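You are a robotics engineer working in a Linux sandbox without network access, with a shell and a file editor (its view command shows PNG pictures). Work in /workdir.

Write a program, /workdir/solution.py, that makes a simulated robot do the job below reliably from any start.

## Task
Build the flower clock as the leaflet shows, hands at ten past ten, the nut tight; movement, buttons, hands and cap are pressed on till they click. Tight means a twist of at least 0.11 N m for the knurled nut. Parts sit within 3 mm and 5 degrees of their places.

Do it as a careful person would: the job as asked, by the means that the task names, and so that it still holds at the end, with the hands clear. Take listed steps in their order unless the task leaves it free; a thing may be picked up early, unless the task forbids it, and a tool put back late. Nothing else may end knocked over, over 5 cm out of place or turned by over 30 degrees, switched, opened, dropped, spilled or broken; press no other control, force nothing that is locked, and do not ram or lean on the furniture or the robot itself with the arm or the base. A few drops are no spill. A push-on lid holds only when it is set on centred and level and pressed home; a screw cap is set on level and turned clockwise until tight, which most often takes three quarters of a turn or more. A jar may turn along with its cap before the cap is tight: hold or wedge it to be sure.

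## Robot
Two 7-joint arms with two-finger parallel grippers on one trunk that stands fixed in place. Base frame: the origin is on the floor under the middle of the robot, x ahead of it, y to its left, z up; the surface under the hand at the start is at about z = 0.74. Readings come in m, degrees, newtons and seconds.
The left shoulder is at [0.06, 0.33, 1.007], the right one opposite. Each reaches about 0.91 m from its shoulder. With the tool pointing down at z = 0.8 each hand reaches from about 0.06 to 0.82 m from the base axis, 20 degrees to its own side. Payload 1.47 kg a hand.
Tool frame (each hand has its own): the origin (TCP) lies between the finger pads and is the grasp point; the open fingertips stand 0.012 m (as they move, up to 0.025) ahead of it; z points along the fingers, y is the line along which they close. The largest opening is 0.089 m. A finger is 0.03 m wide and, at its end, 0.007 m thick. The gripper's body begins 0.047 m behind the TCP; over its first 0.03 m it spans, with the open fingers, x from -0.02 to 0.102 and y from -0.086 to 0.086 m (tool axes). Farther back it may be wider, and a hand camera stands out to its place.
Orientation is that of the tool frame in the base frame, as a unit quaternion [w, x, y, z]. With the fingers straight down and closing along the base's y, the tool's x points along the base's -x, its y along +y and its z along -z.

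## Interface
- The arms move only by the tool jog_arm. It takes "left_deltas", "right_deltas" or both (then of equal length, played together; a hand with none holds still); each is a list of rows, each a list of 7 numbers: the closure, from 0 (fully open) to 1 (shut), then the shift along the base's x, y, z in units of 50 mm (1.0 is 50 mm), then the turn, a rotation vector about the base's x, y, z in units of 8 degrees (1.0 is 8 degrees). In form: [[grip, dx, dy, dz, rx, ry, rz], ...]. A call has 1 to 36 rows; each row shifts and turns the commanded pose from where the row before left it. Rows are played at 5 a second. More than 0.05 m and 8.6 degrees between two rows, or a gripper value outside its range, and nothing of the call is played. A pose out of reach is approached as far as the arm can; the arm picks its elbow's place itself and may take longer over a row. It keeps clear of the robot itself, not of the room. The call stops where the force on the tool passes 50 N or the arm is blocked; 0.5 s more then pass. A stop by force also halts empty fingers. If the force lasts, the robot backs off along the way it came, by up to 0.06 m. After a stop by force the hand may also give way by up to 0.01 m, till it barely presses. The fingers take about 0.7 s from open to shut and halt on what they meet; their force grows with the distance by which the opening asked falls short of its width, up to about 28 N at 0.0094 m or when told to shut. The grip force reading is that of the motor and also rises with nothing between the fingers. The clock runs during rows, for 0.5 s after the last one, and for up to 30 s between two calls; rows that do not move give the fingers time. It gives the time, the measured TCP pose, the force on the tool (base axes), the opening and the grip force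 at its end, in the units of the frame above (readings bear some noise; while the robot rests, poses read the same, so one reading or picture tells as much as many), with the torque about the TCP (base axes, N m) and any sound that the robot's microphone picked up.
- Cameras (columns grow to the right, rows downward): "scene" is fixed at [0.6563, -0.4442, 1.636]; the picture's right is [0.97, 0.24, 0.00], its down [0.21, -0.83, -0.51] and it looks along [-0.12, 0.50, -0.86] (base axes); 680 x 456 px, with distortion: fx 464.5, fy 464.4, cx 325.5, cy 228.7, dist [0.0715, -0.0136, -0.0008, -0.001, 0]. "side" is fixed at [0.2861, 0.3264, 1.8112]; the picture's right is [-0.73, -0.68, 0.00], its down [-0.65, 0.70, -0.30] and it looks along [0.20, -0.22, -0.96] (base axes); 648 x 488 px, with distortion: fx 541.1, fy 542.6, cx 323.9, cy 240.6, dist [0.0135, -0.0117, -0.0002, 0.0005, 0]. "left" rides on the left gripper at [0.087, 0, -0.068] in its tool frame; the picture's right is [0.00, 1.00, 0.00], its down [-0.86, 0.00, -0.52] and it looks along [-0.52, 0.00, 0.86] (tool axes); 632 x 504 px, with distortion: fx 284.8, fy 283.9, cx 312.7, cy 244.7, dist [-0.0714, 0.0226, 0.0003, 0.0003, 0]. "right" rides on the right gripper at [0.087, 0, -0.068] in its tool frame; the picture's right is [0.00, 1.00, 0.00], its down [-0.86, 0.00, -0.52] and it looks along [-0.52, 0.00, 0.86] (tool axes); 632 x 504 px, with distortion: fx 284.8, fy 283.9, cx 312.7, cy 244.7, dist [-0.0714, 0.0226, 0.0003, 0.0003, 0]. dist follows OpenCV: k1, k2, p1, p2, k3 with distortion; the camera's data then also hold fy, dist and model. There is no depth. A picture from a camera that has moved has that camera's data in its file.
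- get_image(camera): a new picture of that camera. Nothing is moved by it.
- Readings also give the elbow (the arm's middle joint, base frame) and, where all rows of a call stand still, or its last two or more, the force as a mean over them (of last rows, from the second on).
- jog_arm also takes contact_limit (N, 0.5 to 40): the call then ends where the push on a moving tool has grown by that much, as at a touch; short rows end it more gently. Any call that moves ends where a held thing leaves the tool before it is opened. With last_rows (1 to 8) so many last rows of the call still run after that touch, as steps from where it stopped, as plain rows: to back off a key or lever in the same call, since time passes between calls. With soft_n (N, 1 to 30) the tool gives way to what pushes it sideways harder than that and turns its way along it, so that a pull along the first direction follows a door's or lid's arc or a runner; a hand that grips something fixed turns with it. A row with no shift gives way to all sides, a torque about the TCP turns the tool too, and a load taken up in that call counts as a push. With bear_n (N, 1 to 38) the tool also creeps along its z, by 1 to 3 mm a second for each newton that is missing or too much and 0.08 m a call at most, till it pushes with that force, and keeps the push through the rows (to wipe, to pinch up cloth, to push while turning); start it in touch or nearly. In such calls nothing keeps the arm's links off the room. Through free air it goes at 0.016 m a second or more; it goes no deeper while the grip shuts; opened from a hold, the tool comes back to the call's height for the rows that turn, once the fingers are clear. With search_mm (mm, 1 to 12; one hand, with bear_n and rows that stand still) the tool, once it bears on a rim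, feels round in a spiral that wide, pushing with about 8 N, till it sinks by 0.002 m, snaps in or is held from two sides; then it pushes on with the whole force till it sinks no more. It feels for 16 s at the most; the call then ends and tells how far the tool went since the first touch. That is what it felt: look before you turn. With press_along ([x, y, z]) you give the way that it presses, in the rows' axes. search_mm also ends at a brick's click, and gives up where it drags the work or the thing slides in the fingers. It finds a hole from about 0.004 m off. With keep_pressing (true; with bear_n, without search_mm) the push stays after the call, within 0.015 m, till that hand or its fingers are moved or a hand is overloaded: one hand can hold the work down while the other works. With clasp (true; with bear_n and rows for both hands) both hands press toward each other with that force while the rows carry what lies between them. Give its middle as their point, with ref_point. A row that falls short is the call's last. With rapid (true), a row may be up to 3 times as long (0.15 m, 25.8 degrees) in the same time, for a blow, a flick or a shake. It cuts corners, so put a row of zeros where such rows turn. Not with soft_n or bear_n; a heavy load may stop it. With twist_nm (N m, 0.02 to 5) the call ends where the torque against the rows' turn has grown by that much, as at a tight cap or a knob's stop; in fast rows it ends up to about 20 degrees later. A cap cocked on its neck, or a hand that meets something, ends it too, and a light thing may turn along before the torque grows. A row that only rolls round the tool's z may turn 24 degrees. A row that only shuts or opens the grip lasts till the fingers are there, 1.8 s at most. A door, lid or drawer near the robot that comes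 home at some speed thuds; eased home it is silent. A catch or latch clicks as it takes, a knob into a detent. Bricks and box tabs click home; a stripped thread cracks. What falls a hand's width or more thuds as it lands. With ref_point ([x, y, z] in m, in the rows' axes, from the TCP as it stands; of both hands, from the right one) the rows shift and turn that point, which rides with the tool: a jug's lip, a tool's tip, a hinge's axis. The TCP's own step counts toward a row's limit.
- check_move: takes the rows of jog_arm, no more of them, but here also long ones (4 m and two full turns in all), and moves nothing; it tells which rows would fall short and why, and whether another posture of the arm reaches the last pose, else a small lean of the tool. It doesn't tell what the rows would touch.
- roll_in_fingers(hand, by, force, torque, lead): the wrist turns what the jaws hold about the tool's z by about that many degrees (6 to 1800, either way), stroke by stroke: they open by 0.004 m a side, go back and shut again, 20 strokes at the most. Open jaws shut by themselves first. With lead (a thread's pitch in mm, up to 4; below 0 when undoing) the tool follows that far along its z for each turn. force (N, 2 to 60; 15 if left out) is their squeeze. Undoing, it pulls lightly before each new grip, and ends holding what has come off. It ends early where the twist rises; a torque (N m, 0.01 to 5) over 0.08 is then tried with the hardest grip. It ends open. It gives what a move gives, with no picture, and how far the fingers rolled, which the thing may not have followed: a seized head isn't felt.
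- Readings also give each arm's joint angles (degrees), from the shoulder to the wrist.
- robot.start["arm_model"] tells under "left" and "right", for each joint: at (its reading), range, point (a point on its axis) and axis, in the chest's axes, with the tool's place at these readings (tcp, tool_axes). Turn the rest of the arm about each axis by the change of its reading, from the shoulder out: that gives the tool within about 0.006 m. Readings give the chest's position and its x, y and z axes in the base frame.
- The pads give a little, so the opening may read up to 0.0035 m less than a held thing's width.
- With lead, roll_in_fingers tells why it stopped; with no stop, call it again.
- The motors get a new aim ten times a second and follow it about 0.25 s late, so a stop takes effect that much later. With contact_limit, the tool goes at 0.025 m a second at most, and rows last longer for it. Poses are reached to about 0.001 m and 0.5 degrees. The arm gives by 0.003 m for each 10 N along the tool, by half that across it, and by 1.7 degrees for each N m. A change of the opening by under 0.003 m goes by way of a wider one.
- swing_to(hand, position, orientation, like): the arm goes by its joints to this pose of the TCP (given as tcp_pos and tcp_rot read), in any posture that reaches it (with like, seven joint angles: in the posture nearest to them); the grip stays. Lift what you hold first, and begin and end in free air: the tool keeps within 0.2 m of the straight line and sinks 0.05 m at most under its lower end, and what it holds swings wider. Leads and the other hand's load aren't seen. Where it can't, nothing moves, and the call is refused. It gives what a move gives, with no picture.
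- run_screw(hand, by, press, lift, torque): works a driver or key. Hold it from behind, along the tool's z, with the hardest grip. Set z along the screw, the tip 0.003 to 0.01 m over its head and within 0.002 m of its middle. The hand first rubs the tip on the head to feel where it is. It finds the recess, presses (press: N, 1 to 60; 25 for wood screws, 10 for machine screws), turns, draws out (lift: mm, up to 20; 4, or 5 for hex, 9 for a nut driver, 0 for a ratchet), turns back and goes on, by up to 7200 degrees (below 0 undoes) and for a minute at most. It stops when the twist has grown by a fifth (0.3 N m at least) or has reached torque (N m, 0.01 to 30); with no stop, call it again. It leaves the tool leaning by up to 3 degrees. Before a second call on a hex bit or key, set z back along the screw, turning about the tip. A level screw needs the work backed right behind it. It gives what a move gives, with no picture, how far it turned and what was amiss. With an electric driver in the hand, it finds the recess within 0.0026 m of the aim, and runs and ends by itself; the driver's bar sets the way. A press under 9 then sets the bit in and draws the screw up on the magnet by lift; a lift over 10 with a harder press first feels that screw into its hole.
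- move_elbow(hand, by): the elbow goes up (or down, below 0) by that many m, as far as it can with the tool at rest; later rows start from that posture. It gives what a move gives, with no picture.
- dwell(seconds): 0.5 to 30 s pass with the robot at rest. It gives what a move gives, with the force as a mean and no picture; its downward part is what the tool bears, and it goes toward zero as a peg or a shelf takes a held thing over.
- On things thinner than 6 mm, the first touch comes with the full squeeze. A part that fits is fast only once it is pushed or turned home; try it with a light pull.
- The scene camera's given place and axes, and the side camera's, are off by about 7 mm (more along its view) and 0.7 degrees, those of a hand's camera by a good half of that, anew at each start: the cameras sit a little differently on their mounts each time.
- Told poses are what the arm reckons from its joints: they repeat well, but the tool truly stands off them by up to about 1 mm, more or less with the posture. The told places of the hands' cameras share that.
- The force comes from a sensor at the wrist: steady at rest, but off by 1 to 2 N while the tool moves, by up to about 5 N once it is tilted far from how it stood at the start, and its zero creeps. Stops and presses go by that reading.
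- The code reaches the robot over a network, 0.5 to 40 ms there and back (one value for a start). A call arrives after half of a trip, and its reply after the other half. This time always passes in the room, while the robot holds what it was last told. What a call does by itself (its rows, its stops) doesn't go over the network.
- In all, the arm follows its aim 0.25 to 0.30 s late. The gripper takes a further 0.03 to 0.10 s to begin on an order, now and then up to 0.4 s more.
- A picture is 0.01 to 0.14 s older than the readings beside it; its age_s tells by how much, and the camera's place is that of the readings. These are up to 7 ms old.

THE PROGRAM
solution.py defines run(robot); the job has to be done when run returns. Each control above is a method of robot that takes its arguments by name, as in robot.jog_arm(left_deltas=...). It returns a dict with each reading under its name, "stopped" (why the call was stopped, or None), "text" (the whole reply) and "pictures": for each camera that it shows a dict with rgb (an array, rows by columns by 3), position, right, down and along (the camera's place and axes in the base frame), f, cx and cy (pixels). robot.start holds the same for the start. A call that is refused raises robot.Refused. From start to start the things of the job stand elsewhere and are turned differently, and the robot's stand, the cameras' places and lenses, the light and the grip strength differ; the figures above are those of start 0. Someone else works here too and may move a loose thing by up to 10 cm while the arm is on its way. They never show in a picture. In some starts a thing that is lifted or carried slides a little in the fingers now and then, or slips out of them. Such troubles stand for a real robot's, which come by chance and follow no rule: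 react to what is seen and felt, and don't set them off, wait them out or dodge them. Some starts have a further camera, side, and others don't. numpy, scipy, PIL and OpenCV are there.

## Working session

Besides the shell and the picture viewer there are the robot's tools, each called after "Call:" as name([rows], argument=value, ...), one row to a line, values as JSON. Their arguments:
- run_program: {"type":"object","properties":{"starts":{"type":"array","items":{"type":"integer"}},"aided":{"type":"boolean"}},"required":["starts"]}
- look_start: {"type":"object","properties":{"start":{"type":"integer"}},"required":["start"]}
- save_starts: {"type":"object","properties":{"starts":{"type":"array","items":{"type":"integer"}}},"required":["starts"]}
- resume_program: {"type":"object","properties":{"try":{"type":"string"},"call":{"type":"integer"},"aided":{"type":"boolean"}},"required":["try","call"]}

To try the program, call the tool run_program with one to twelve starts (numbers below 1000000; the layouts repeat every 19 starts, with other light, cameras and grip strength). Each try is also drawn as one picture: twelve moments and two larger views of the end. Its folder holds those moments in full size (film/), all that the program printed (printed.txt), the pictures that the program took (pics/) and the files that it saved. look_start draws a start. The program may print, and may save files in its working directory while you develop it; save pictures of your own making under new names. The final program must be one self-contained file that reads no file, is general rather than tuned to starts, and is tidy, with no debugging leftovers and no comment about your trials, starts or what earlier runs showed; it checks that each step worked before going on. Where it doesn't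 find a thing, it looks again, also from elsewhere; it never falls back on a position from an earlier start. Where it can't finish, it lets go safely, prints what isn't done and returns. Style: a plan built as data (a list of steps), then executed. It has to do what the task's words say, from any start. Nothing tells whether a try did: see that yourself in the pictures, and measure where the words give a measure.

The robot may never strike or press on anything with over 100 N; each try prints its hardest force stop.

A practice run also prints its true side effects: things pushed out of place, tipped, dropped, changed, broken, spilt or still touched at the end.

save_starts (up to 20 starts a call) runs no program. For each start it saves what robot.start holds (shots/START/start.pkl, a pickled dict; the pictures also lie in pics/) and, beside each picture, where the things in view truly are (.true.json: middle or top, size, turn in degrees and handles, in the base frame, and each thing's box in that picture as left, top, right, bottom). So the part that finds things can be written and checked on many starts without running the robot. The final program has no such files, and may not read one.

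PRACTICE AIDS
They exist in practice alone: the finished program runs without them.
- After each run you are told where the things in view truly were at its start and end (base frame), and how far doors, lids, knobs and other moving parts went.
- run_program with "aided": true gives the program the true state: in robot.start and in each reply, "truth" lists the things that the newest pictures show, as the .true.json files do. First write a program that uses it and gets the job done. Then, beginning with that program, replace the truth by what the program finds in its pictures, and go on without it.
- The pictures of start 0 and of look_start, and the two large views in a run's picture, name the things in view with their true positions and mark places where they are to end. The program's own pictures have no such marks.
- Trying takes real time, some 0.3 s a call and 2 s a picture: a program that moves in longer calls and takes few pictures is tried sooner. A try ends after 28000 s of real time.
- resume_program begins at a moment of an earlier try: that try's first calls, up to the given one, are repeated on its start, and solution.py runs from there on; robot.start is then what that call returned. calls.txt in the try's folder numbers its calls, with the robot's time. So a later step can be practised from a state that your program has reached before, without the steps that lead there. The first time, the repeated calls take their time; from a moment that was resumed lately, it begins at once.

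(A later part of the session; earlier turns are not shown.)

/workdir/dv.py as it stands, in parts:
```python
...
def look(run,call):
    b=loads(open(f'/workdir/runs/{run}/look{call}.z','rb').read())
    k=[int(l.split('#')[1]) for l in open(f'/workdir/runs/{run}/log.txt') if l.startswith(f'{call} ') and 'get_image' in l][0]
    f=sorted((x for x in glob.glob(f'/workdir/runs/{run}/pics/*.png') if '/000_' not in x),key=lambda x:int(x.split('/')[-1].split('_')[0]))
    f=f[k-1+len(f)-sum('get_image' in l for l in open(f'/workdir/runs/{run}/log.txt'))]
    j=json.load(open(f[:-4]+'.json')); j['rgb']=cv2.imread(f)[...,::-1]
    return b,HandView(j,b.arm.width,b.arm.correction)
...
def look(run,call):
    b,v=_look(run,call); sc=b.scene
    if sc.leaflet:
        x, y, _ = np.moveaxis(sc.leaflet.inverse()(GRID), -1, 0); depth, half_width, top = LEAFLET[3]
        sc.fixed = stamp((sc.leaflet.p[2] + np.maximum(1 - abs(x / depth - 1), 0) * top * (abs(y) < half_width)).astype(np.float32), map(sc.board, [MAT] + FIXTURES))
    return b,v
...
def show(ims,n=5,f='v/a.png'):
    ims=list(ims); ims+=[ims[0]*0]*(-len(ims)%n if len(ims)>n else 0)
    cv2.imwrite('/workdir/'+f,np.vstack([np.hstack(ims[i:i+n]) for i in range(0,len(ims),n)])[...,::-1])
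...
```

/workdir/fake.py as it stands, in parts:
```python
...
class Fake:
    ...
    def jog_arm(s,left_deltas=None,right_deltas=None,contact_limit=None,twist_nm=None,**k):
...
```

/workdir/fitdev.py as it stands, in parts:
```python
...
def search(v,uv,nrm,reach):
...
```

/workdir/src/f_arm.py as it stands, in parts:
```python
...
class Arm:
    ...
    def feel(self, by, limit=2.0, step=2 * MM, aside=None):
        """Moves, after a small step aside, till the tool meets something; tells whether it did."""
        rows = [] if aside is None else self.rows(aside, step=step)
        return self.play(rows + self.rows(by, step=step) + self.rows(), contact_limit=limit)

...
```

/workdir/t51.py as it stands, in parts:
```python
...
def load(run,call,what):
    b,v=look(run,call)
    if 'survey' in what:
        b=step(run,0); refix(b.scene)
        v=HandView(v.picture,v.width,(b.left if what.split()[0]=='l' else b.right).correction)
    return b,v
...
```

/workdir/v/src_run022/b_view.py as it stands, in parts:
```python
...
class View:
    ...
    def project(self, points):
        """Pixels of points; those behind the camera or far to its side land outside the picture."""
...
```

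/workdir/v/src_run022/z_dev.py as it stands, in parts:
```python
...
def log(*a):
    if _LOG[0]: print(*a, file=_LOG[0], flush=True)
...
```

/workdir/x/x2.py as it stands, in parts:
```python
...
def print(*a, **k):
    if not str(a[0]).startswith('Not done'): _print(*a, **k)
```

```bash
cd /workdir && sed -n 20,400p runs/024_start28/log.txt | grep -A66 -m1 "^   survey" | grep -v -E "^      |gap|get_image" | sed -E 's/stopped in row ([0-9]*) \([a-z]* hand\): /STOP\1 /; s/contact_limit/cl/; s/ +/ /g' | cut -c1-160;  grep -A70 -m1 "press.feel" runs/024_start28/log.txt | grep -v -E "^      |gap|get_image" | sed -E 's/stopped in row ([0-9]*) \([a-z]* hand\): /STOP\1 /; s/contact_limit/cl/; s/ +/ /g; s/_exp.//' | cut -c1-150 | head -48
```

```text
 survey 10.4s: board (552.0 170.9 748.5) y-0.1 t0.0 leaflet (761.1 174.4 739.4) y2.9 t0.0 clock (541.0 170.9 748.9) y0.1 t0.0
 plan_grasp 0.2s: movement (661.6 -31.8 748.6) y-13.3 t0.0 s0.91: left grip (661.6 -31.8 777.2) yaw 167 lean 0 in(0.0 0.0 28.5) ground False play 0.006
22 50s l inspect.look_from.go.travel 18r d(107.3 -502.4 -33.4) a121 -> (661.2 -30.3 843.8) F[0.5, 0.1, 0.1] Tz-0.01 w88.8 g0.1 q-19,39 
 inspect 0.9s: movement (661.6 -31.8 748.6) y-13.3 t0.0 s0.91 -> movement (662.3 -35.0 748.4) y-13.3 t0.0 s0.83
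 plan_grasp 0.1s: movement (662.3 -35.0 748.4) y-13.3 t0.0 s0.83: left grip (662.3 -35.0 777.0) yaw 167 lean 0 in(0.0 -0.0 28.5) ground False play 0.006
24 53s l take.grasp.go.travel 7r d(0.7 -3.5 -2.8) a27 -> (661.6 -34.0 840.5) F[0.2, 0.0, 0.1] Tz-0.01 w68.0 g0.1 q-8,15 
25 54s l _exp.take.grasp.move 4r d(0.4 0.0 -49.5) a0 -> (662.5 -34.3 791.5) F[0.2, 0.2, 0.1] Tz0.0 w68.0 g0.0 q-7,15 
26 57s l _exp.take.grasp.feel 9r d(-0.5 0.3 -14.5) a0 {'cl': 2.0} -> (661.0 -33.9 777.5) F[0.2, 0.0, 0.1] Tz0.0 w68.0 g0.0 q-7,15 
27 58s l _exp.take.grasp.close_on 1r d(0.0 0.0 0.0) a0 -> (660.9 -33.9 777.7) F[0.2, 0.1, 0.0] Tz0.0 w56.1 g24.5 q-7,15 
28 62s l _exp.bring.go.travel 13r d(-121.2 205.8 67.8) a13 -> (539.8 171.6 845.0) F[0.1, 0.0, -0.5] Tz0.0 w56.1 g25.3 q-14,15 
 see_load 0.2s: True d(-0.8 0.1 -0.6) t1.1 y0.1 world (540.3 170.7 816.4) y0.3 t1.2 [2.0, 0.75, 0.74, 0.0]
 see_clock 0.0s: True (541.8 169.2 748.8) y-0.0 t0.2 [sup 0.82 n866 b0.31]
30 63s l _exp.bring.line_up.move 2r d(1.1 -1.6 -0.0) a1 -> (541.0 169.6 844.9) F[-0.2, -0.1, -0.7] Tz0.0 w56.1 g24.9 q-14,15 
 see_load 0.2s: True d(-0.9 0.1 -0.4) t1.1 y0.1 world (542.2 168.7 816.4) y-0.2 t0.1 [1.8, 0.79, 0.77, 0.0]
 see_clock 0.0s: True (542.0 169.2 749.0) y-0.0 t0.2 [sup 0.83 n860 b0.32]
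32 66s l _exp.bring.feel 13r d(-0.2 0.5 -51.5) a0 {'cl': 2.0} -> (540.7 170.2 794.0) F[0.1, -0.2, -0.6] Tz-0.01 w56.1 g24.9 q-15,12 
 see_load 0.2s: True d(-0.5 0.3 -1.2) t1.5 y0.3 world (542.2 169.4 765.9) y-0.1 t0.5 [2.7, 0.68, 0.64, 0.0]
 see_clock 0.0s: True (542.0 169.3 748.9) y-0.0 t0.2 [sup 0.77 n899 b0.30]
34 68s l _exp.lower.settles.feel 9r d(-0.1 -0.1 -12.9) a0 {'cl': 3} -> (540.6 170.1 788.7) F[0.1, -0.2, -0.4] Tz-0.01 w56.1 g24.6 q-15,12 STOP6 the force on the
35 69s l _exp.lower.wiggle.shift 2r d(-0.3 0.1 -1.6) a0 -> (540.2 170.5 787.4) F[0.3, -0.6, -0.5] Tz0.01 w56.1 g25.1 q-15,12 
36 76s l _exp.lower.wiggle.weave 32r d(-0.0 0.0 0.0) a0 {'cl': 5} -> (540.3 170.3 787.0) F[0.1, 0.4, 0.0] Tz-0.01 w56.1 g25.5 q-15,12 
37 77s l _exp.lower.settles.feel 5r d(0.0 0.0 -6.1) a0 {'cl': 3} -> (540.5 170.1 785.0) F[0.3, 0.2, -0.1] Tz0.01 w56.1 g24.9 q-14,12 STOP4 the force on the tool
38 79s l _exp.press.feel 8r d(-2.7 0.9 -13.0) a0 {'cl': 10.0} -> (540.3 170.2 785.0) F[-0.4, 0.3, 0.7] Tz-0.01 w56.1 g24.9 q-14,12 STOP5 the force on the tool c
39 81s l _exp.press.feel 14r d(-5.0 1.7 -24.0) a0 {'cl': 20.0} -> (540.1 170.5 784.9) F[-0.8, 0.5, 0.7] Tz-0.02 w56.1 g24.7 q-14,12 STOP8 the force on the tool 
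40 82s l _exp.press.wiggle.shift 2r d(-0.3 0.1 -1.6) a0 -> (540.3 170.3 784.8) F[-1.8, 0.8, 3.8] Tz-0.06 w56.1 g25.2 q-14,12 
41 89s l _exp.press.wiggle.weave 32r d(-0.0 0.0 0.0) a0 {'cl': 5} -> (540.5 170.3 784.9) F[-0.7, -0.3, 3.4] Tz0.01 w56.1 g24.5 q-14,12 
42 92s l _exp.press.feel 19r d(-7.3 2.4 -35.0) a0 {'cl': 30.0} -> (540.5 170.6 784.9) F[-1.1, 0.6, 2.0] Tz0.02 w56.1 g24.9 q-14,12 STOP10 the force on the tool 
43 92s l _exp.press.wiggle.shift 2r d(-0.3 0.1 -1.6) a0 -> (540.6 170.5 784.8) F[-1.8, 0.5, 4.3] Tz-0.01 w56.1 g24.6 q-14,12 
44 99s l _exp.press.wiggle.weave 32r d(-0.0 -0.0 0.0) a0 {'cl': 5} -> (540.5 170.0 784.9) F[-0.1, -0.2, 3.3] Tz0.0 w56.1 g24.3 q-14,12 
45 102s l _exp.press.feel 19r d(-7.3 2.4 -35.0) a0 {'cl': 30.0} -> (540.2 170.4 784.9) F[-0.8, 0.6, 1.4] Tz-0.04 w56.1 g25.0 q-14,12 STOP10 the force on the too
46 103s l press.caught.ease.shift 2r d(0.2 -0.1 0.9) a0 -> (540.3 170.3 785.0) F[0.2, 0.2, 0.0] Tz0.0 w56.1 g24.4 q-14,13 
47 104s l _exp.press.caught 4r d(0.0 0.0 3.0) a0 -> (540.2 170.3 788.0) F[0.2, -0.2, -0.8] Tz-0.02 w56.1 g24.1 q-14,13 
48 106s l _exp.let_go.caught 4r d(0.0 0.0 3.0) a0 -> (540.1 170.2 791.7) F[0.1, 0.0, -0.6] Tz-0.01 w56.1 g24.7 q-14,13 
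49 108s l let_go.set_down.go.travel 12r d(-85.3 -241.2 53.8) a1 -> (477.7 -13.9 845.3) F[0.3, 0.1, 0.5] Tz0.0 w0.0 g19.8 q-7,37 STOP11 the held thing left the t
50 109s l _exp.let_go.open_to 1r d(0.0 0.0 0.0) a0 -> (475.3 -13.8 845.1) F[0.2, -0.3, -0.3] Tz0.0 w7.9 g0.0 q-7,38 
51 110s l _exp.let_go.go.travel 1r d(0.0 0.0 0.0) a0 -> (475.4 -13.7 845.1) F[0.0, -0.1, -0.2] Tz-0.01 w7.9 g0.0 q-7,38 
52 114s l find_clock.look_from.go.travel 19r d(106.3 185.3 103.4) a137 -> (582.3 171.3 947.8) F[0.0, 0.0, 0.0] Tz0.0 w88.8 g0.1 q4,-119 
38 79s l press.feel 8r d(-2.7 0.9 -13.0) a0 {'cl': 10.0} -> (540.3 170.2 785.0) F[-0.4, 0.3, 0.7] Tz-0.01 w56.1 g24.9 q-14,12 STOP5 the force on the t
39 81s l press.feel 14r d(-5.0 1.7 -24.0) a0 {'cl': 20.0} -> (540.1 170.5 784.9) F[-0.8, 0.5, 0.7] Tz-0.02 w56.1 g24.7 q-14,12 STOP8 the force on the 
40 82s l press.wiggle.shift 2r d(-0.3 0.1 -1.6) a0 -> (540.3 170.3 784.8) F[-1.8, 0.8, 3.8] Tz-0.06 w56.1 g25.2 q-14,12 
41 89s l press.wiggle.weave 32r d(-0.0 0.0 0.0) a0 {'cl': 5} -> (540.5 170.3 784.9) F[-0.7, -0.3, 3.4] Tz0.01 w56.1 g24.5 q-14,12 
42 92s l press.feel 19r d(-7.3 2.4 -35.0) a0 {'cl': 30.0} -> (540.5 170.6 784.9) F[-1.1, 0.6, 2.0] Tz0.02 w56.1 g24.9 q-14,12 STOP10 the force on the 
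43 92s l press.wiggle.shift 2r d(-0.3 0.1 -1.6) a0 -> (540.6 170.5 784.8) F[-1.8, 0.5, 4.3] Tz-0.01 w56.1 g24.6 q-14,12 
44 99s l press.wiggle.weave 32r d(-0.0 -0.0 0.0) a0 {'cl': 5} -> (540.5 170.0 784.9) F[-0.1, -0.2, 3.3] Tz0.0 w56.1 g24.3 q-14,12 
45 102s l press.feel 19r d(-7.3 2.4 -35.0) a0 {'cl': 30.0} -> (540.2 170.4 784.9) F[-0.8, 0.6, 1.4] Tz-0.04 w56.1 g25.0 q-14,12 STOP10 the force on th
46 103s l press.caught.ease.shift 2r d(0.2 -0.1 0.9) a0 -> (540.3 170.3 785.0) F[0.2, 0.2, 0.0] Tz0.0 w56.1 g24.4 q-14,13 
47 104s l press.caught 4r d(0.0 0.0 3.0) a0 -> (540.2 170.3 788.0) F[0.2, -0.2, -0.8] Tz-0.02 w56.1 g24.1 q-14,13 
48 106s l let_go.caught 4r d(0.0 0.0 3.0) a0 -> (540.1 170.2 791.7) F[0.1, 0.0, -0.6] Tz-0.01 w56.1 g24.7 q-14,13 
49 108s l let_go.set_down.go.travel 12r d(-85.3 -241.2 53.8) a1 -> (477.7 -13.9 845.3) F[0.3, 0.1, 0.5] Tz0.0 w0.0 g19.8 q-7,37 STOP11 the held thing 
50 109s l let_go.open_to 1r d(0.0 0.0 0.0) a0 -> (475.3 -13.8 845.1) F[0.2, -0.3, -0.3] Tz0.0 w7.9 g0.0 q-7,38 
51 110s l let_go.go.travel 1r d(0.0 0.0 0.0) a0 -> (475.4 -13.7 845.1) F[0.0, -0.1, -0.2] Tz-0.01 w7.9 g0.0 q-7,38 
52 114s l find_clock.look_from.go.travel 19r d(106.3 185.3 103.4) a137 -> (582.3 171.3 947.8) F[0.0, 0.0, 0.0] Tz0.0 w88.8 g0.1 q4,-119 
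 see_clock 0.0s: True (541.8 169.2 748.7) y-0.3 t0.0 [sup 0.93 n924 b0.26]
54 116s l find.look_from.go.travel 2r d(-0.0 0.7 0.9) a0 -> (582.3 172.6 948.7) F[0.1, 0.0, -0.1] Tz0.0 w88.8 g0.0 q4,-120 
56 121s l find.look_from.go.travel 21r d(99.6 -0.9 -0.2) a138 -> (682.3 171.9 947.9) F[-0.3, -0.3, -0.4] Tz0.02 w88.8 g0.0 q-15,19 
58 123s l use.park.swing.travel 3r d(-50.9 0.1 0.0) a0 -> (631.2 172.6 948.1) F[0.3, -0.4, -0.4] Tz0.03 w88.8 g0.1 q-16,24 
59 125s l use.park.swing.swing swing_to #15 -> (339.4 470.1 1000.3) F[-0.2, -0.2, -0.2] Tz-0.01 w88.8 g0.1 q-0,0 
60 130s r find.look_from.go.travel 23r d(242.8 490.0 -52.2) a181 -> (582.1 21.0 948.1) F[-0.1, 0.1, -0.1] Tz0.0 w88.8 g0.1 q23,-113 
62 133s r use.park.swing.swing swing_to #16 -> (339.8 -469.7 999.7) F[-0.1, 0.1, 0.1] Tz0.0 w88.8 g0.1 q0,0 
63 137s l find.look_from.go.travel 19r d(242.7 -148.4 -51.9) a148 -> (583.1 322.3 947.9) F[0.0, 0.0, 0.1] Tz-0.01 w88.8 g0.2 q3,-120 
65 140s l find.look_from.go.travel 8r d(-191.3 -150.0 0.6) a24 -> (391.9 172.9 948.6) F[0.3, 0.0, 0.0] Tz-0.02 w88.8 g0.0 q13,-125 
67 143s l use.park.swing.swing swing_to #18 -> (339.9 470.1 999.8) F[0.1, -0.2, -0.1] Tz0.0 w88.8 g0.1 q0,-0 
68 147s r find.look_from.go.travel 18r d(342.7 489.7 -51.5) a36 -> (682.2 20.6 948.7) F[-0.4, -0.2, 0.1] Tz0.0 w88.8 g0.0 q31,54 
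70 148s r use.park.swing.travel 3r d(-50.1 0.1 0.0) a0 -> (632.5 20.3 948.8) F[-0.3, 0.1, 0.4] Tz-0.02 w88.8 g0.1 q34,59 
71 151s r use.park.swing.swing swing_to #19 -> (339.4 -470.0 999.8) F[0.1, -0.1, -0.6] Tz0.0 w88.8 g0.0 q0,0 
72 154s l find.look_from.go.travel 12r d(342.2 -148.6 -51.4) a36 -> (682.5 321.7 948.6) F[0.2, -0.1, -0.2] Tz0.01 w88.8 g0.0 q13,6 
74 155s l use.park.swing.travel 3r d(-50.6 0.1 0.0) a0 -> (631.8 321.8 948.2) F[0.1, -0.3, -0.1] Tz0.01 w88.8 g0.1 q14,4 
75 157s l use.park.swing.swing swing_to #20 -> (339.4 470.2 1000.1) F[0.1, 0.0, -0.3] Tz-0.01 w88.8 g0.1 q-0,0 
76 162s r find.look_from.go.travel 25r d(53.0 490.6 -51.6) a193 -> (392.6 19.9 947.2) F[-0.3, -0.2, -0.5] Tz-0.01 w88.8 g0.1 q16,-119 
78 165s r use.park.swing.swing swing_to #21 -> (339.7 -470.0 999.6) F[-0.2, 0.0, 0.0] Tz-0.01 w88.8 g0.1 q-1,0 
79 170s l find.look_from.go.travel 19r d(52.6 -147.9 -51.8) a148 -> (392.3 321.8 947.4) F[0.0, 0.3, 0.0] Tz0.0 w88.8 g0.1 q-13,-115 
81 173s l use.park.swing.swing swing_to #22 -> (340.0 470.0 999.9) F[0.4, 0.1, 0.1] Tz0.0 w88.8 g0.1 q-0,0 
82 178s r find.look_from.go.travel 21r d(242.4 340.2 -51.4) a168 -> (582.0 -129.3 947.7) F[0.0, 0.1, -0.1] Tz0.0 w88.8 g0.2 q13,-117 
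84 181s r use.park.swing.swing swing_to #23 -> (339.7 -469.7 1000.0) F[0.1, 0.4, -0.2] Tz-0.01 w88.8 g0.1 q-0,0 
85 185s l find.look_from.go.travel 17r d(242.6 1.8 -51.6) a131 -> (582.9 471.4 948.7) F[-0.3, -0.2, -0.3] Tz-0.01 w88.8 g0.0 q-4,-120 
87 188s l use.park.swing.swing swing_to #24 -> (339.8 470.3 999.6) F[0.3, 0.2, -0.1] Tz-0.02 w88.8 g0.0 q-0,-0 
88 192s r find.look_from.go.travel 15r d(342.4 339.6 -51.8) a36 -> (682.7 -130.5 948.1) F[0.5, 0.0, 0.3] Tz-0.01 w88.8 g0.0 q26,39 
90 193s r use.park.swing.travel 3r d(-50.4 0.1 0.0) a0 -> (632.5 -131.1 947.8) F[-0.2, 0.0, -0.3] Tz-0.02 w88.8 g0.1 q27,40 
91 195s r use.park.swing.swing swing_to #25 -> (339.6 -470.0 999.7) F[0.4, 0.1, -0.6] Tz-0.01 w88.8 g0.2 q-0,-0 
92 198s l find.look_from.go.travel 11r d(342.7 1.3 -51.2) a36 -> (682.8 471.5 948.6) F[0.0, -0.1, -0.2] Tz0.01 w88.8 g0.1 q2,-21 
94 199s l use.park.swing.travel 3r d(-50.5 0.1 0.0) a0 -> (631.9 471.5 949.3) F[0.3, -0.3, -0.1] Tz0.03 w88.8 g0.1 q2,-24 
95 201s l use.park.swing.swing swing_to #26 -> (339.9 470.0 1000.7) F[0.4, 0.0, 0.1] Tz0.0 w88.8 g0.0 q0,-0 
96 206s r find.look_from.go.travel 23r d(52.6 340.6 -51.5) a178 -> (392.9 -128.9 949.0) F[-0.2, 0.0, -0.5] Tz-0.01 w88.8 g0.0 q2,-121 
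98 209s r use.park.swing.swing swing_to #27 -> (339.8 -470.4 1000.3) F[0.2, -0.1, -0.8] Tz0.0 w88.8 g0.1 q-0,0 
99 213s l find.look_from.go.travel 17r d(52.5 2.2 -52.2) a123 -> (392.9 471.4 947.0) F[0.3, 0.0, -0.1] Tz0.0 w88.8 g0.1 q-20,-113 
```

```bash
cd /workdir && cat > t62.py <<'E'
import re,glob,collections
C=collections.defaultdict(collections.Counter)
for f in sorted(glob.glob('runs/02[1-4]*/log.txt')):
    step=None; seq=[]; z0=None; gaps=[]
    for l in open(f):
        m=re.match(r'=== step (\d+) (\w+ \w+|\w+)',l)
        if m: step=int(m[1]); seq=[]
        m=re.match(r'\d+ \d+s [lr] (\S+) .*?(\{.*\})? -> \(\S+ \S+ (\S+)\)',l)
        if not m: continue
        w=m[1]; z=float(m[3]); cl=re.search(r"limit': ([\d.]+)",l)
        if 'close_on' in w and 'regrip' not in w: z0=z; seq=[]; wd=float(re.search(r' w([\d.]+)',l)[1])
        if re.search('settles|press|wiggle',w) and 'shift' not in w: seq.append(('S' if 'settles' in w else 'W' if 'wiggle' in w else 'C' if 'caught' in w else 'P'+str(int(float(cl[1])))))
        if 'snap' in l or 'pop' in l or 'press.caught ' in l:
            k='mov' if wd>50 else 'but' if wd>20 else 'hand' if wd>13.3 else 'cap'
            C[k][' '.join(seq)+(' POP' if 'pop' in l else '')]+=1
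            if k=='mov': print(f[5:16],' '.join(seq),round(z-z0,1),end=' | ')
for k,c in C.items(): print('\n',k,dict(c))
E
python t62.py
```

```text
021_start10 S P10 7.9 | 021_start12 S P10 7.9 | 021_start14 S W S P10 8.2 | 021_start16 S 7.9 | 021_start6/ S P10 7.8 | 021_start8/ S W S P10 7.8 | 021_start9/ S 8.8 | 022_start13 S P10 7.8 | 022_start15 S W S 8.3 | 022_start17 S P10 7.9 | 022_start18 S P10 8.0 | 022_start20 S P10 7.6 | 022_start21 S P10 8.2 | 022_start22 S W S P10 8.2 | 022_start23 S P10 8.1 | 022_start24 S P10 8.2 | 022_start26 S W S P10 7.9 | 022_start27 S P10 8.1 | 022_start28 S 8.8 | 023_start0/ S W S P10 7.9 | 023_start1/ S W S P10 7.9 | 023_start18 S 8.0 | 023_start28 S W S 9.0 | 024_start18 S W S P10 8.0 | 024_start28 S W S P10 P20 W P30 W P30 C 10.3 | 
 mov {'S P10': 11, 'S W S P10': 7, 'S': 4, 'S W S': 2, 'S W S P10 P20 W P30 W P30 C': 1}

 but {'S': 210, 'S W S': 12, 'S W S S': 2, 'S P5': 1, 'S P5 P10 W P15 W P15 C': 1}

 hand {'S': 14, 'S W S': 15}

 cap {'S P5 P10': 6, 'S W S P5 P10': 4, 'S': 1, 'S W S S W S S W S P5 P10': 1, 'S W S P5 P10 W P15': 1}
```

```bash
cd /workdir && cat > t63.py <<'E'
from dv import *
import pickle
ims=[]
for run,cs,name in [('024_start28',(53,61,69,77,83),'movement')]:
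  for c in cs:
    b,v=look(run,c); T=pickle.load(open(f'runs/{run}/truth{c}.pk','rb')); t=[t for t in T if name in t['name']]
    if not t: continue
    if c==61: print(t)
    uv=v.project(np.array(t[0]['centre'])).astype(int); r=70
    im=np.pad(v.rgb,((r,r),(r,r),(0,0)))[max(uv[1],0):uv[1]+2*r,max(uv[0],0):uv[0]+2*r]
    if im.size: ims.append(cv2.resize(im,(300,300)))
for run in ('023_start0','023_start1','023_start28','023_start18'):
    cs=[int(l.split()[0]) for l in open(f'runs/{run}/log.txt') if 'get_image' in l][-3:]
    b,v=look(run,cs[0]); ims.append(cv2.resize(v.rgb[:,64:568],(300,300))); print(run,cs)
show(ims,4)
E
python t63.py
```

```text
[{'name': 'clock movement', 'centre': [0.516, 0.029, 0.765], 'size': [0.056, 0.068, 0.05], 'yaw': 108.0, 'tilt': 128, 'foot_top_z': [0.728, 0.802]}]
023_start0 [384, 387, 390]
023_start1 [314, 316, 318]
023_start28 [377, 379, 381]
023_start18 [396, 398, 401]
```

View /workdir/v/a.png

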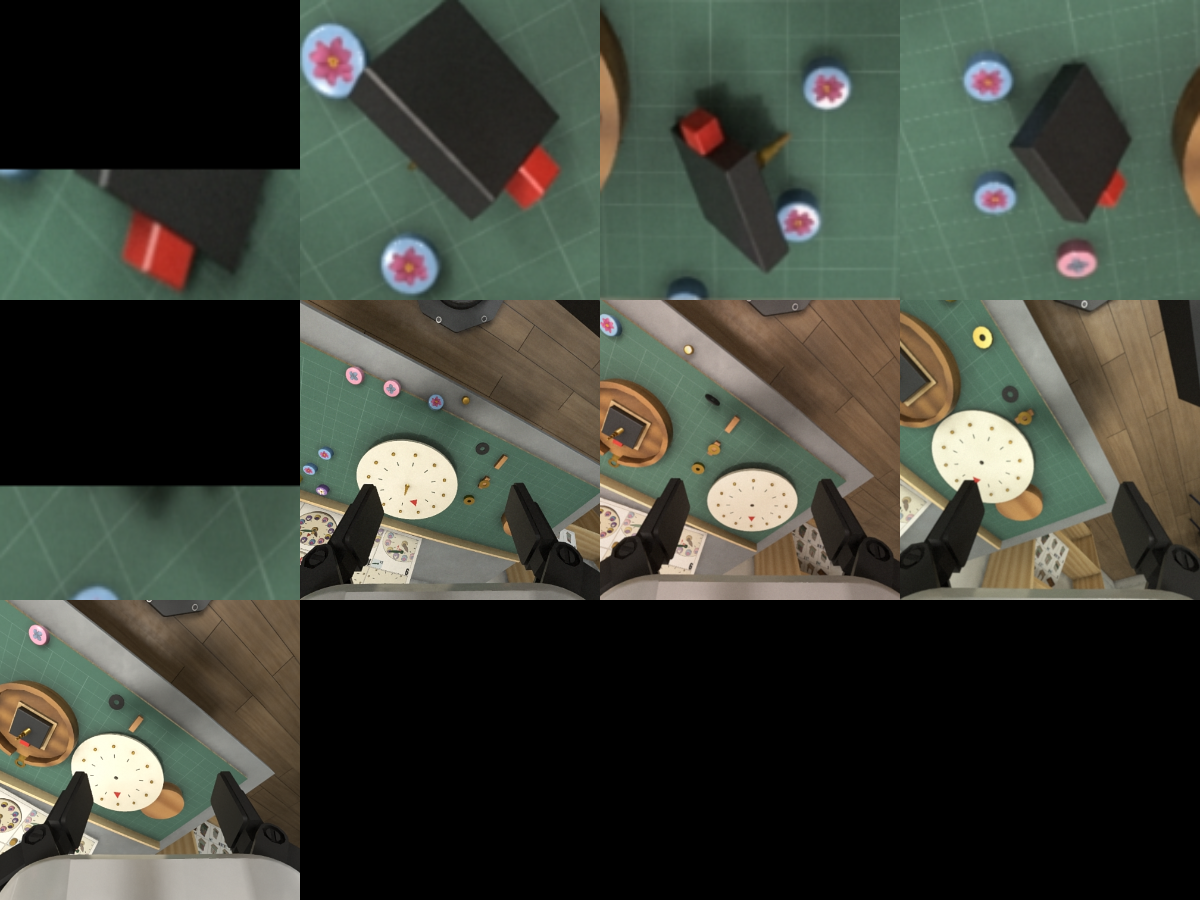

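```bash
cd /workdir && cat > solution.py <<'E'
import numpy as np
def run(robot):
    def j(d=(0,0,0),r=(0,0,0),n=2,**k):
        row=[1]+[x/50/n for x in d]+[x/8/n for x in r]
        a=robot.jog_arm(left_deltas=[row]*n+[[1,0,0,0,0,0,0]]*2,**k)
        print(d,r,np.round(np.array(a['left_tcp_pos'])*1000,1),a['left_tcp_rot'],a['left_wrist_force'],a['left_ft_torque'],a.get('heard'))
        return 'snap' in str(a.get('heard'))
    print(robot.start['left_tcp_rot'],[t for t in robot.start.get('truth',[]) if 'move' in t['name']])
    j((0,0,3))
    if j((-2,.7,-13),n=7,contact_limit=12): return
    j((0,0,8))
    if j((0,0,-12),n=6,contact_limit=3) or j((-2,.7,-10),n=5,contact_limit=12): return
    j((0,0,-3))
    for r in [(0,0,1.5),(0,0,-3),(0,0,1.5),(0,2,0),(0,-4,0),(0,2,0),(2,0,0),(-4,0,0),(2,0,0)]:
        if j(r=r): return
E
```

```text
(no output)
```

Call:
resume_program(try="runs/024_start28", call=46, aided=true)

```text
start 28: the program ran to its end; ended at 125 s after 15 calls; force stops 0; side effects: clock case is still touched; clock movement is still touched; picture: runs/025_start28/film.png
truly, at the start (base frame, m): rubber washer middle [0.432, 0.315, 0.758], turned -90.0 degrees; brass washer middle [0.492, 0.315, 0.758], turned -90.0 degrees; clock dial middle [0.552, 0.47, 0.774], turned -55.0 degrees; clock movement middle [0.669, -0.035, 0.774], turned -103.0 degrees; knurled nut middle [0.415, 0.195, 0.753], turned 0.0 degrees; purple flower button middle [0.469, -0.256, 0.752], turned 9.0 degrees; yellow flower button middle [0.359, -0.265, 0.745], turned 74.0 degrees; pink flower button middle [0.615, 0.027, 0.754], turned 0.0 degrees; blue flower button middle [0.549, -0.01, 0.754], turned -58.0 degrees; purple flower button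 middle [0.642, -0.219, 0.754], turned 133.0 degrees; yellow flower button middle [0.587, -0.174, 0.754], turned -127.0 degrees; pink flower button middle [0.402, -0.135, 0.754], turned 6.0 degrees; blue flower button middle [0.414, 0.065, 0.754], turned 115.0 degrees; purple flower button middle [0.442, -0.202, 0.754], turned 53.0 degrees; yellow flower button middle [0.418, 0.133, 0.754], turned -148.0 degrees; pink flower button middle [0.758, -0.12, 0.745], turned -85.0 degrees
truly, at the end (base frame, m): rubber washer middle [0.432, 0.315, 0.758], turned -90.0 degrees; brass washer middle [0.492, 0.315, 0.758], turned -90.0 degrees; clock dial middle [0.552, 0.47, 0.774], turned -55.0 degrees; clock movement middle [0.548, 0.17, 0.783], turned -90.0 degrees; knurled nut middle [0.415, 0.195, 0.753], turned 0.0 degrees; purple flower button middle [0.469, -0.256, 0.752], turned 8.0 degrees; yellow flower button middle [0.359, -0.265, 0.745], turned 74.0 degrees; pink flower button middle [0.615, 0.027, 0.754], turned 0.0 degrees; blue flower button middle [0.549, -0.01, 0.754], turned -58.0 degrees; purple flower button middle [0.642, -0.219, 0.754], turned 133.0 degrees; yellow flower button middle [0.587, -0.174, 0.754], turned -127.0 degrees; pink flower button middle [0.402, -0.135, 0.754], turned 6.0 degrees; blue flower button middle [0.414, 0.065, 0.754], turned 115.0 degrees; purple flower button middle [0.442, -0.202, 0.754], turned 53.0 degrees; yellow flower button middle [0.418, 0.133, 0.754], turned -148.0 degrees; pink flower button middle [0.758, -0.12, 0.745], turned -85.0 degrees
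[-0.002, 1.0, -0.002, 0.009] [{'name': 'clock movement', 'centre': [0.548, 0.17, 0.783], 'size': [0.056, 0.068, 0.05], 'yaw': -90.0, 'tilt': 0, 'foot_top_z': [0.758, 0.808]}]
(0, 0, 3) (0, 0, 0) [540.2 170.6 788.6] [-0.002, 1.0, -0.002, 0.009] [0.1, -0.2, -0.7] [0.04, 0.01, -0.01] None
(-2, 0.7, -13) (0, 0, 0) [540.5 170.7 785.2] [-0.001, 1.0, -0.002, 0.008] [-0.1, 0.1, 0.3] [0.01, 0.06, -0.02] None
(0, 0, 8) (0, 0, 0) [540.2 170.7 793.1] [-0.002, 1.0, -0.002, 0.009] [0.0, -0.1, -0.8] [0.02, 0.0, 0.0] None
(0, 0, -12) (0, 0, 0) [540.7 170.7 785.1] [-0.002, 1.0, -0.002, 0.009] [0.2, -0.2, -0.2] [0.01, 0.02, 0.0] None
(-2, 0.7, -10) (0, 0, 0) [540.5 170.7 785. ] [-0.002, 1.0, -0.002, 0.008] [-0.5, 0.2, 0.7] [-0.02, 0.02, -0.01] None
(0, 0, -3) (0, 0, 0) [540.6 170.7 784.9] [0.0, 1.0, -0.003, 0.008] [-2.5, 1.1, 5.8] [-0.05, 0.09, -0.04] None
(0, 0, 0) (0, 0, 1.5) [540.7 170.2 785. ] [-0.001, 1.0, 0.007, 0.009] [-1.0, 0.2, 5.0] [-0.12, 0.04, -0.24] None
(0, 0, 0) (0, 0, -3) [540.8 170.  785. ] [-0.001, 1.0, -0.01, 0.007] [-1.1, -0.1, 5.4] [-0.08, 0.05, 0.21] None
(0, 0, 0) (0, 0, 1.5) [540.4 170.2 785. ] [-0.001, 1.0, -0.002, 0.007] [-1.7, 0.3, 5.4] [-0.13, 0.07, -0.09] None
(0, 0, 0) (0, 2, 0) [541.1 170.2 785. ] [0.0, 1.0, -0.003, -0.007] [0.1, 0.8, 5.0] [-0.04, -0.1, 0.01] None
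(0, 0, 0) (0, -4, 0) [540.2 170.2 785.4] [-0.001, 1.0, -0.003, 0.025] [-2.5, 0.8, 6.4] [-0.08, 0.16, -0.05] None
(0, 0, 0) (0, 2, 0) [540.8 170.4 784.8] [0.0, 1.0, 0.0, 0.009] [-0.8, -0.1, 4.6] [-0.04, 0.11, 0.03] None
(0, 0, 0) (2, 0, 0) [540.7 169.5 786.1] [-0.016, 1.0, -0.002, 0.008] [-1.0, 0.3, 6.6] [-0.21, 0.12, -0.01] None
(0, 0, 0) (-4, 0, 0) [541.  170.7 785.8] [0.011, 1.0, -0.003, 0.009] [-0.2, 0.7, 5.9] [0.25, 0.14, 0.01] None
(0, 0, 0) (2, 0, 0) [540.8 170.1 785. ] [0.0, 1.0, -0.003, 0.008] [0.5, 0.3, 3.8] [-0.02, 0.05, -0.01] None
```

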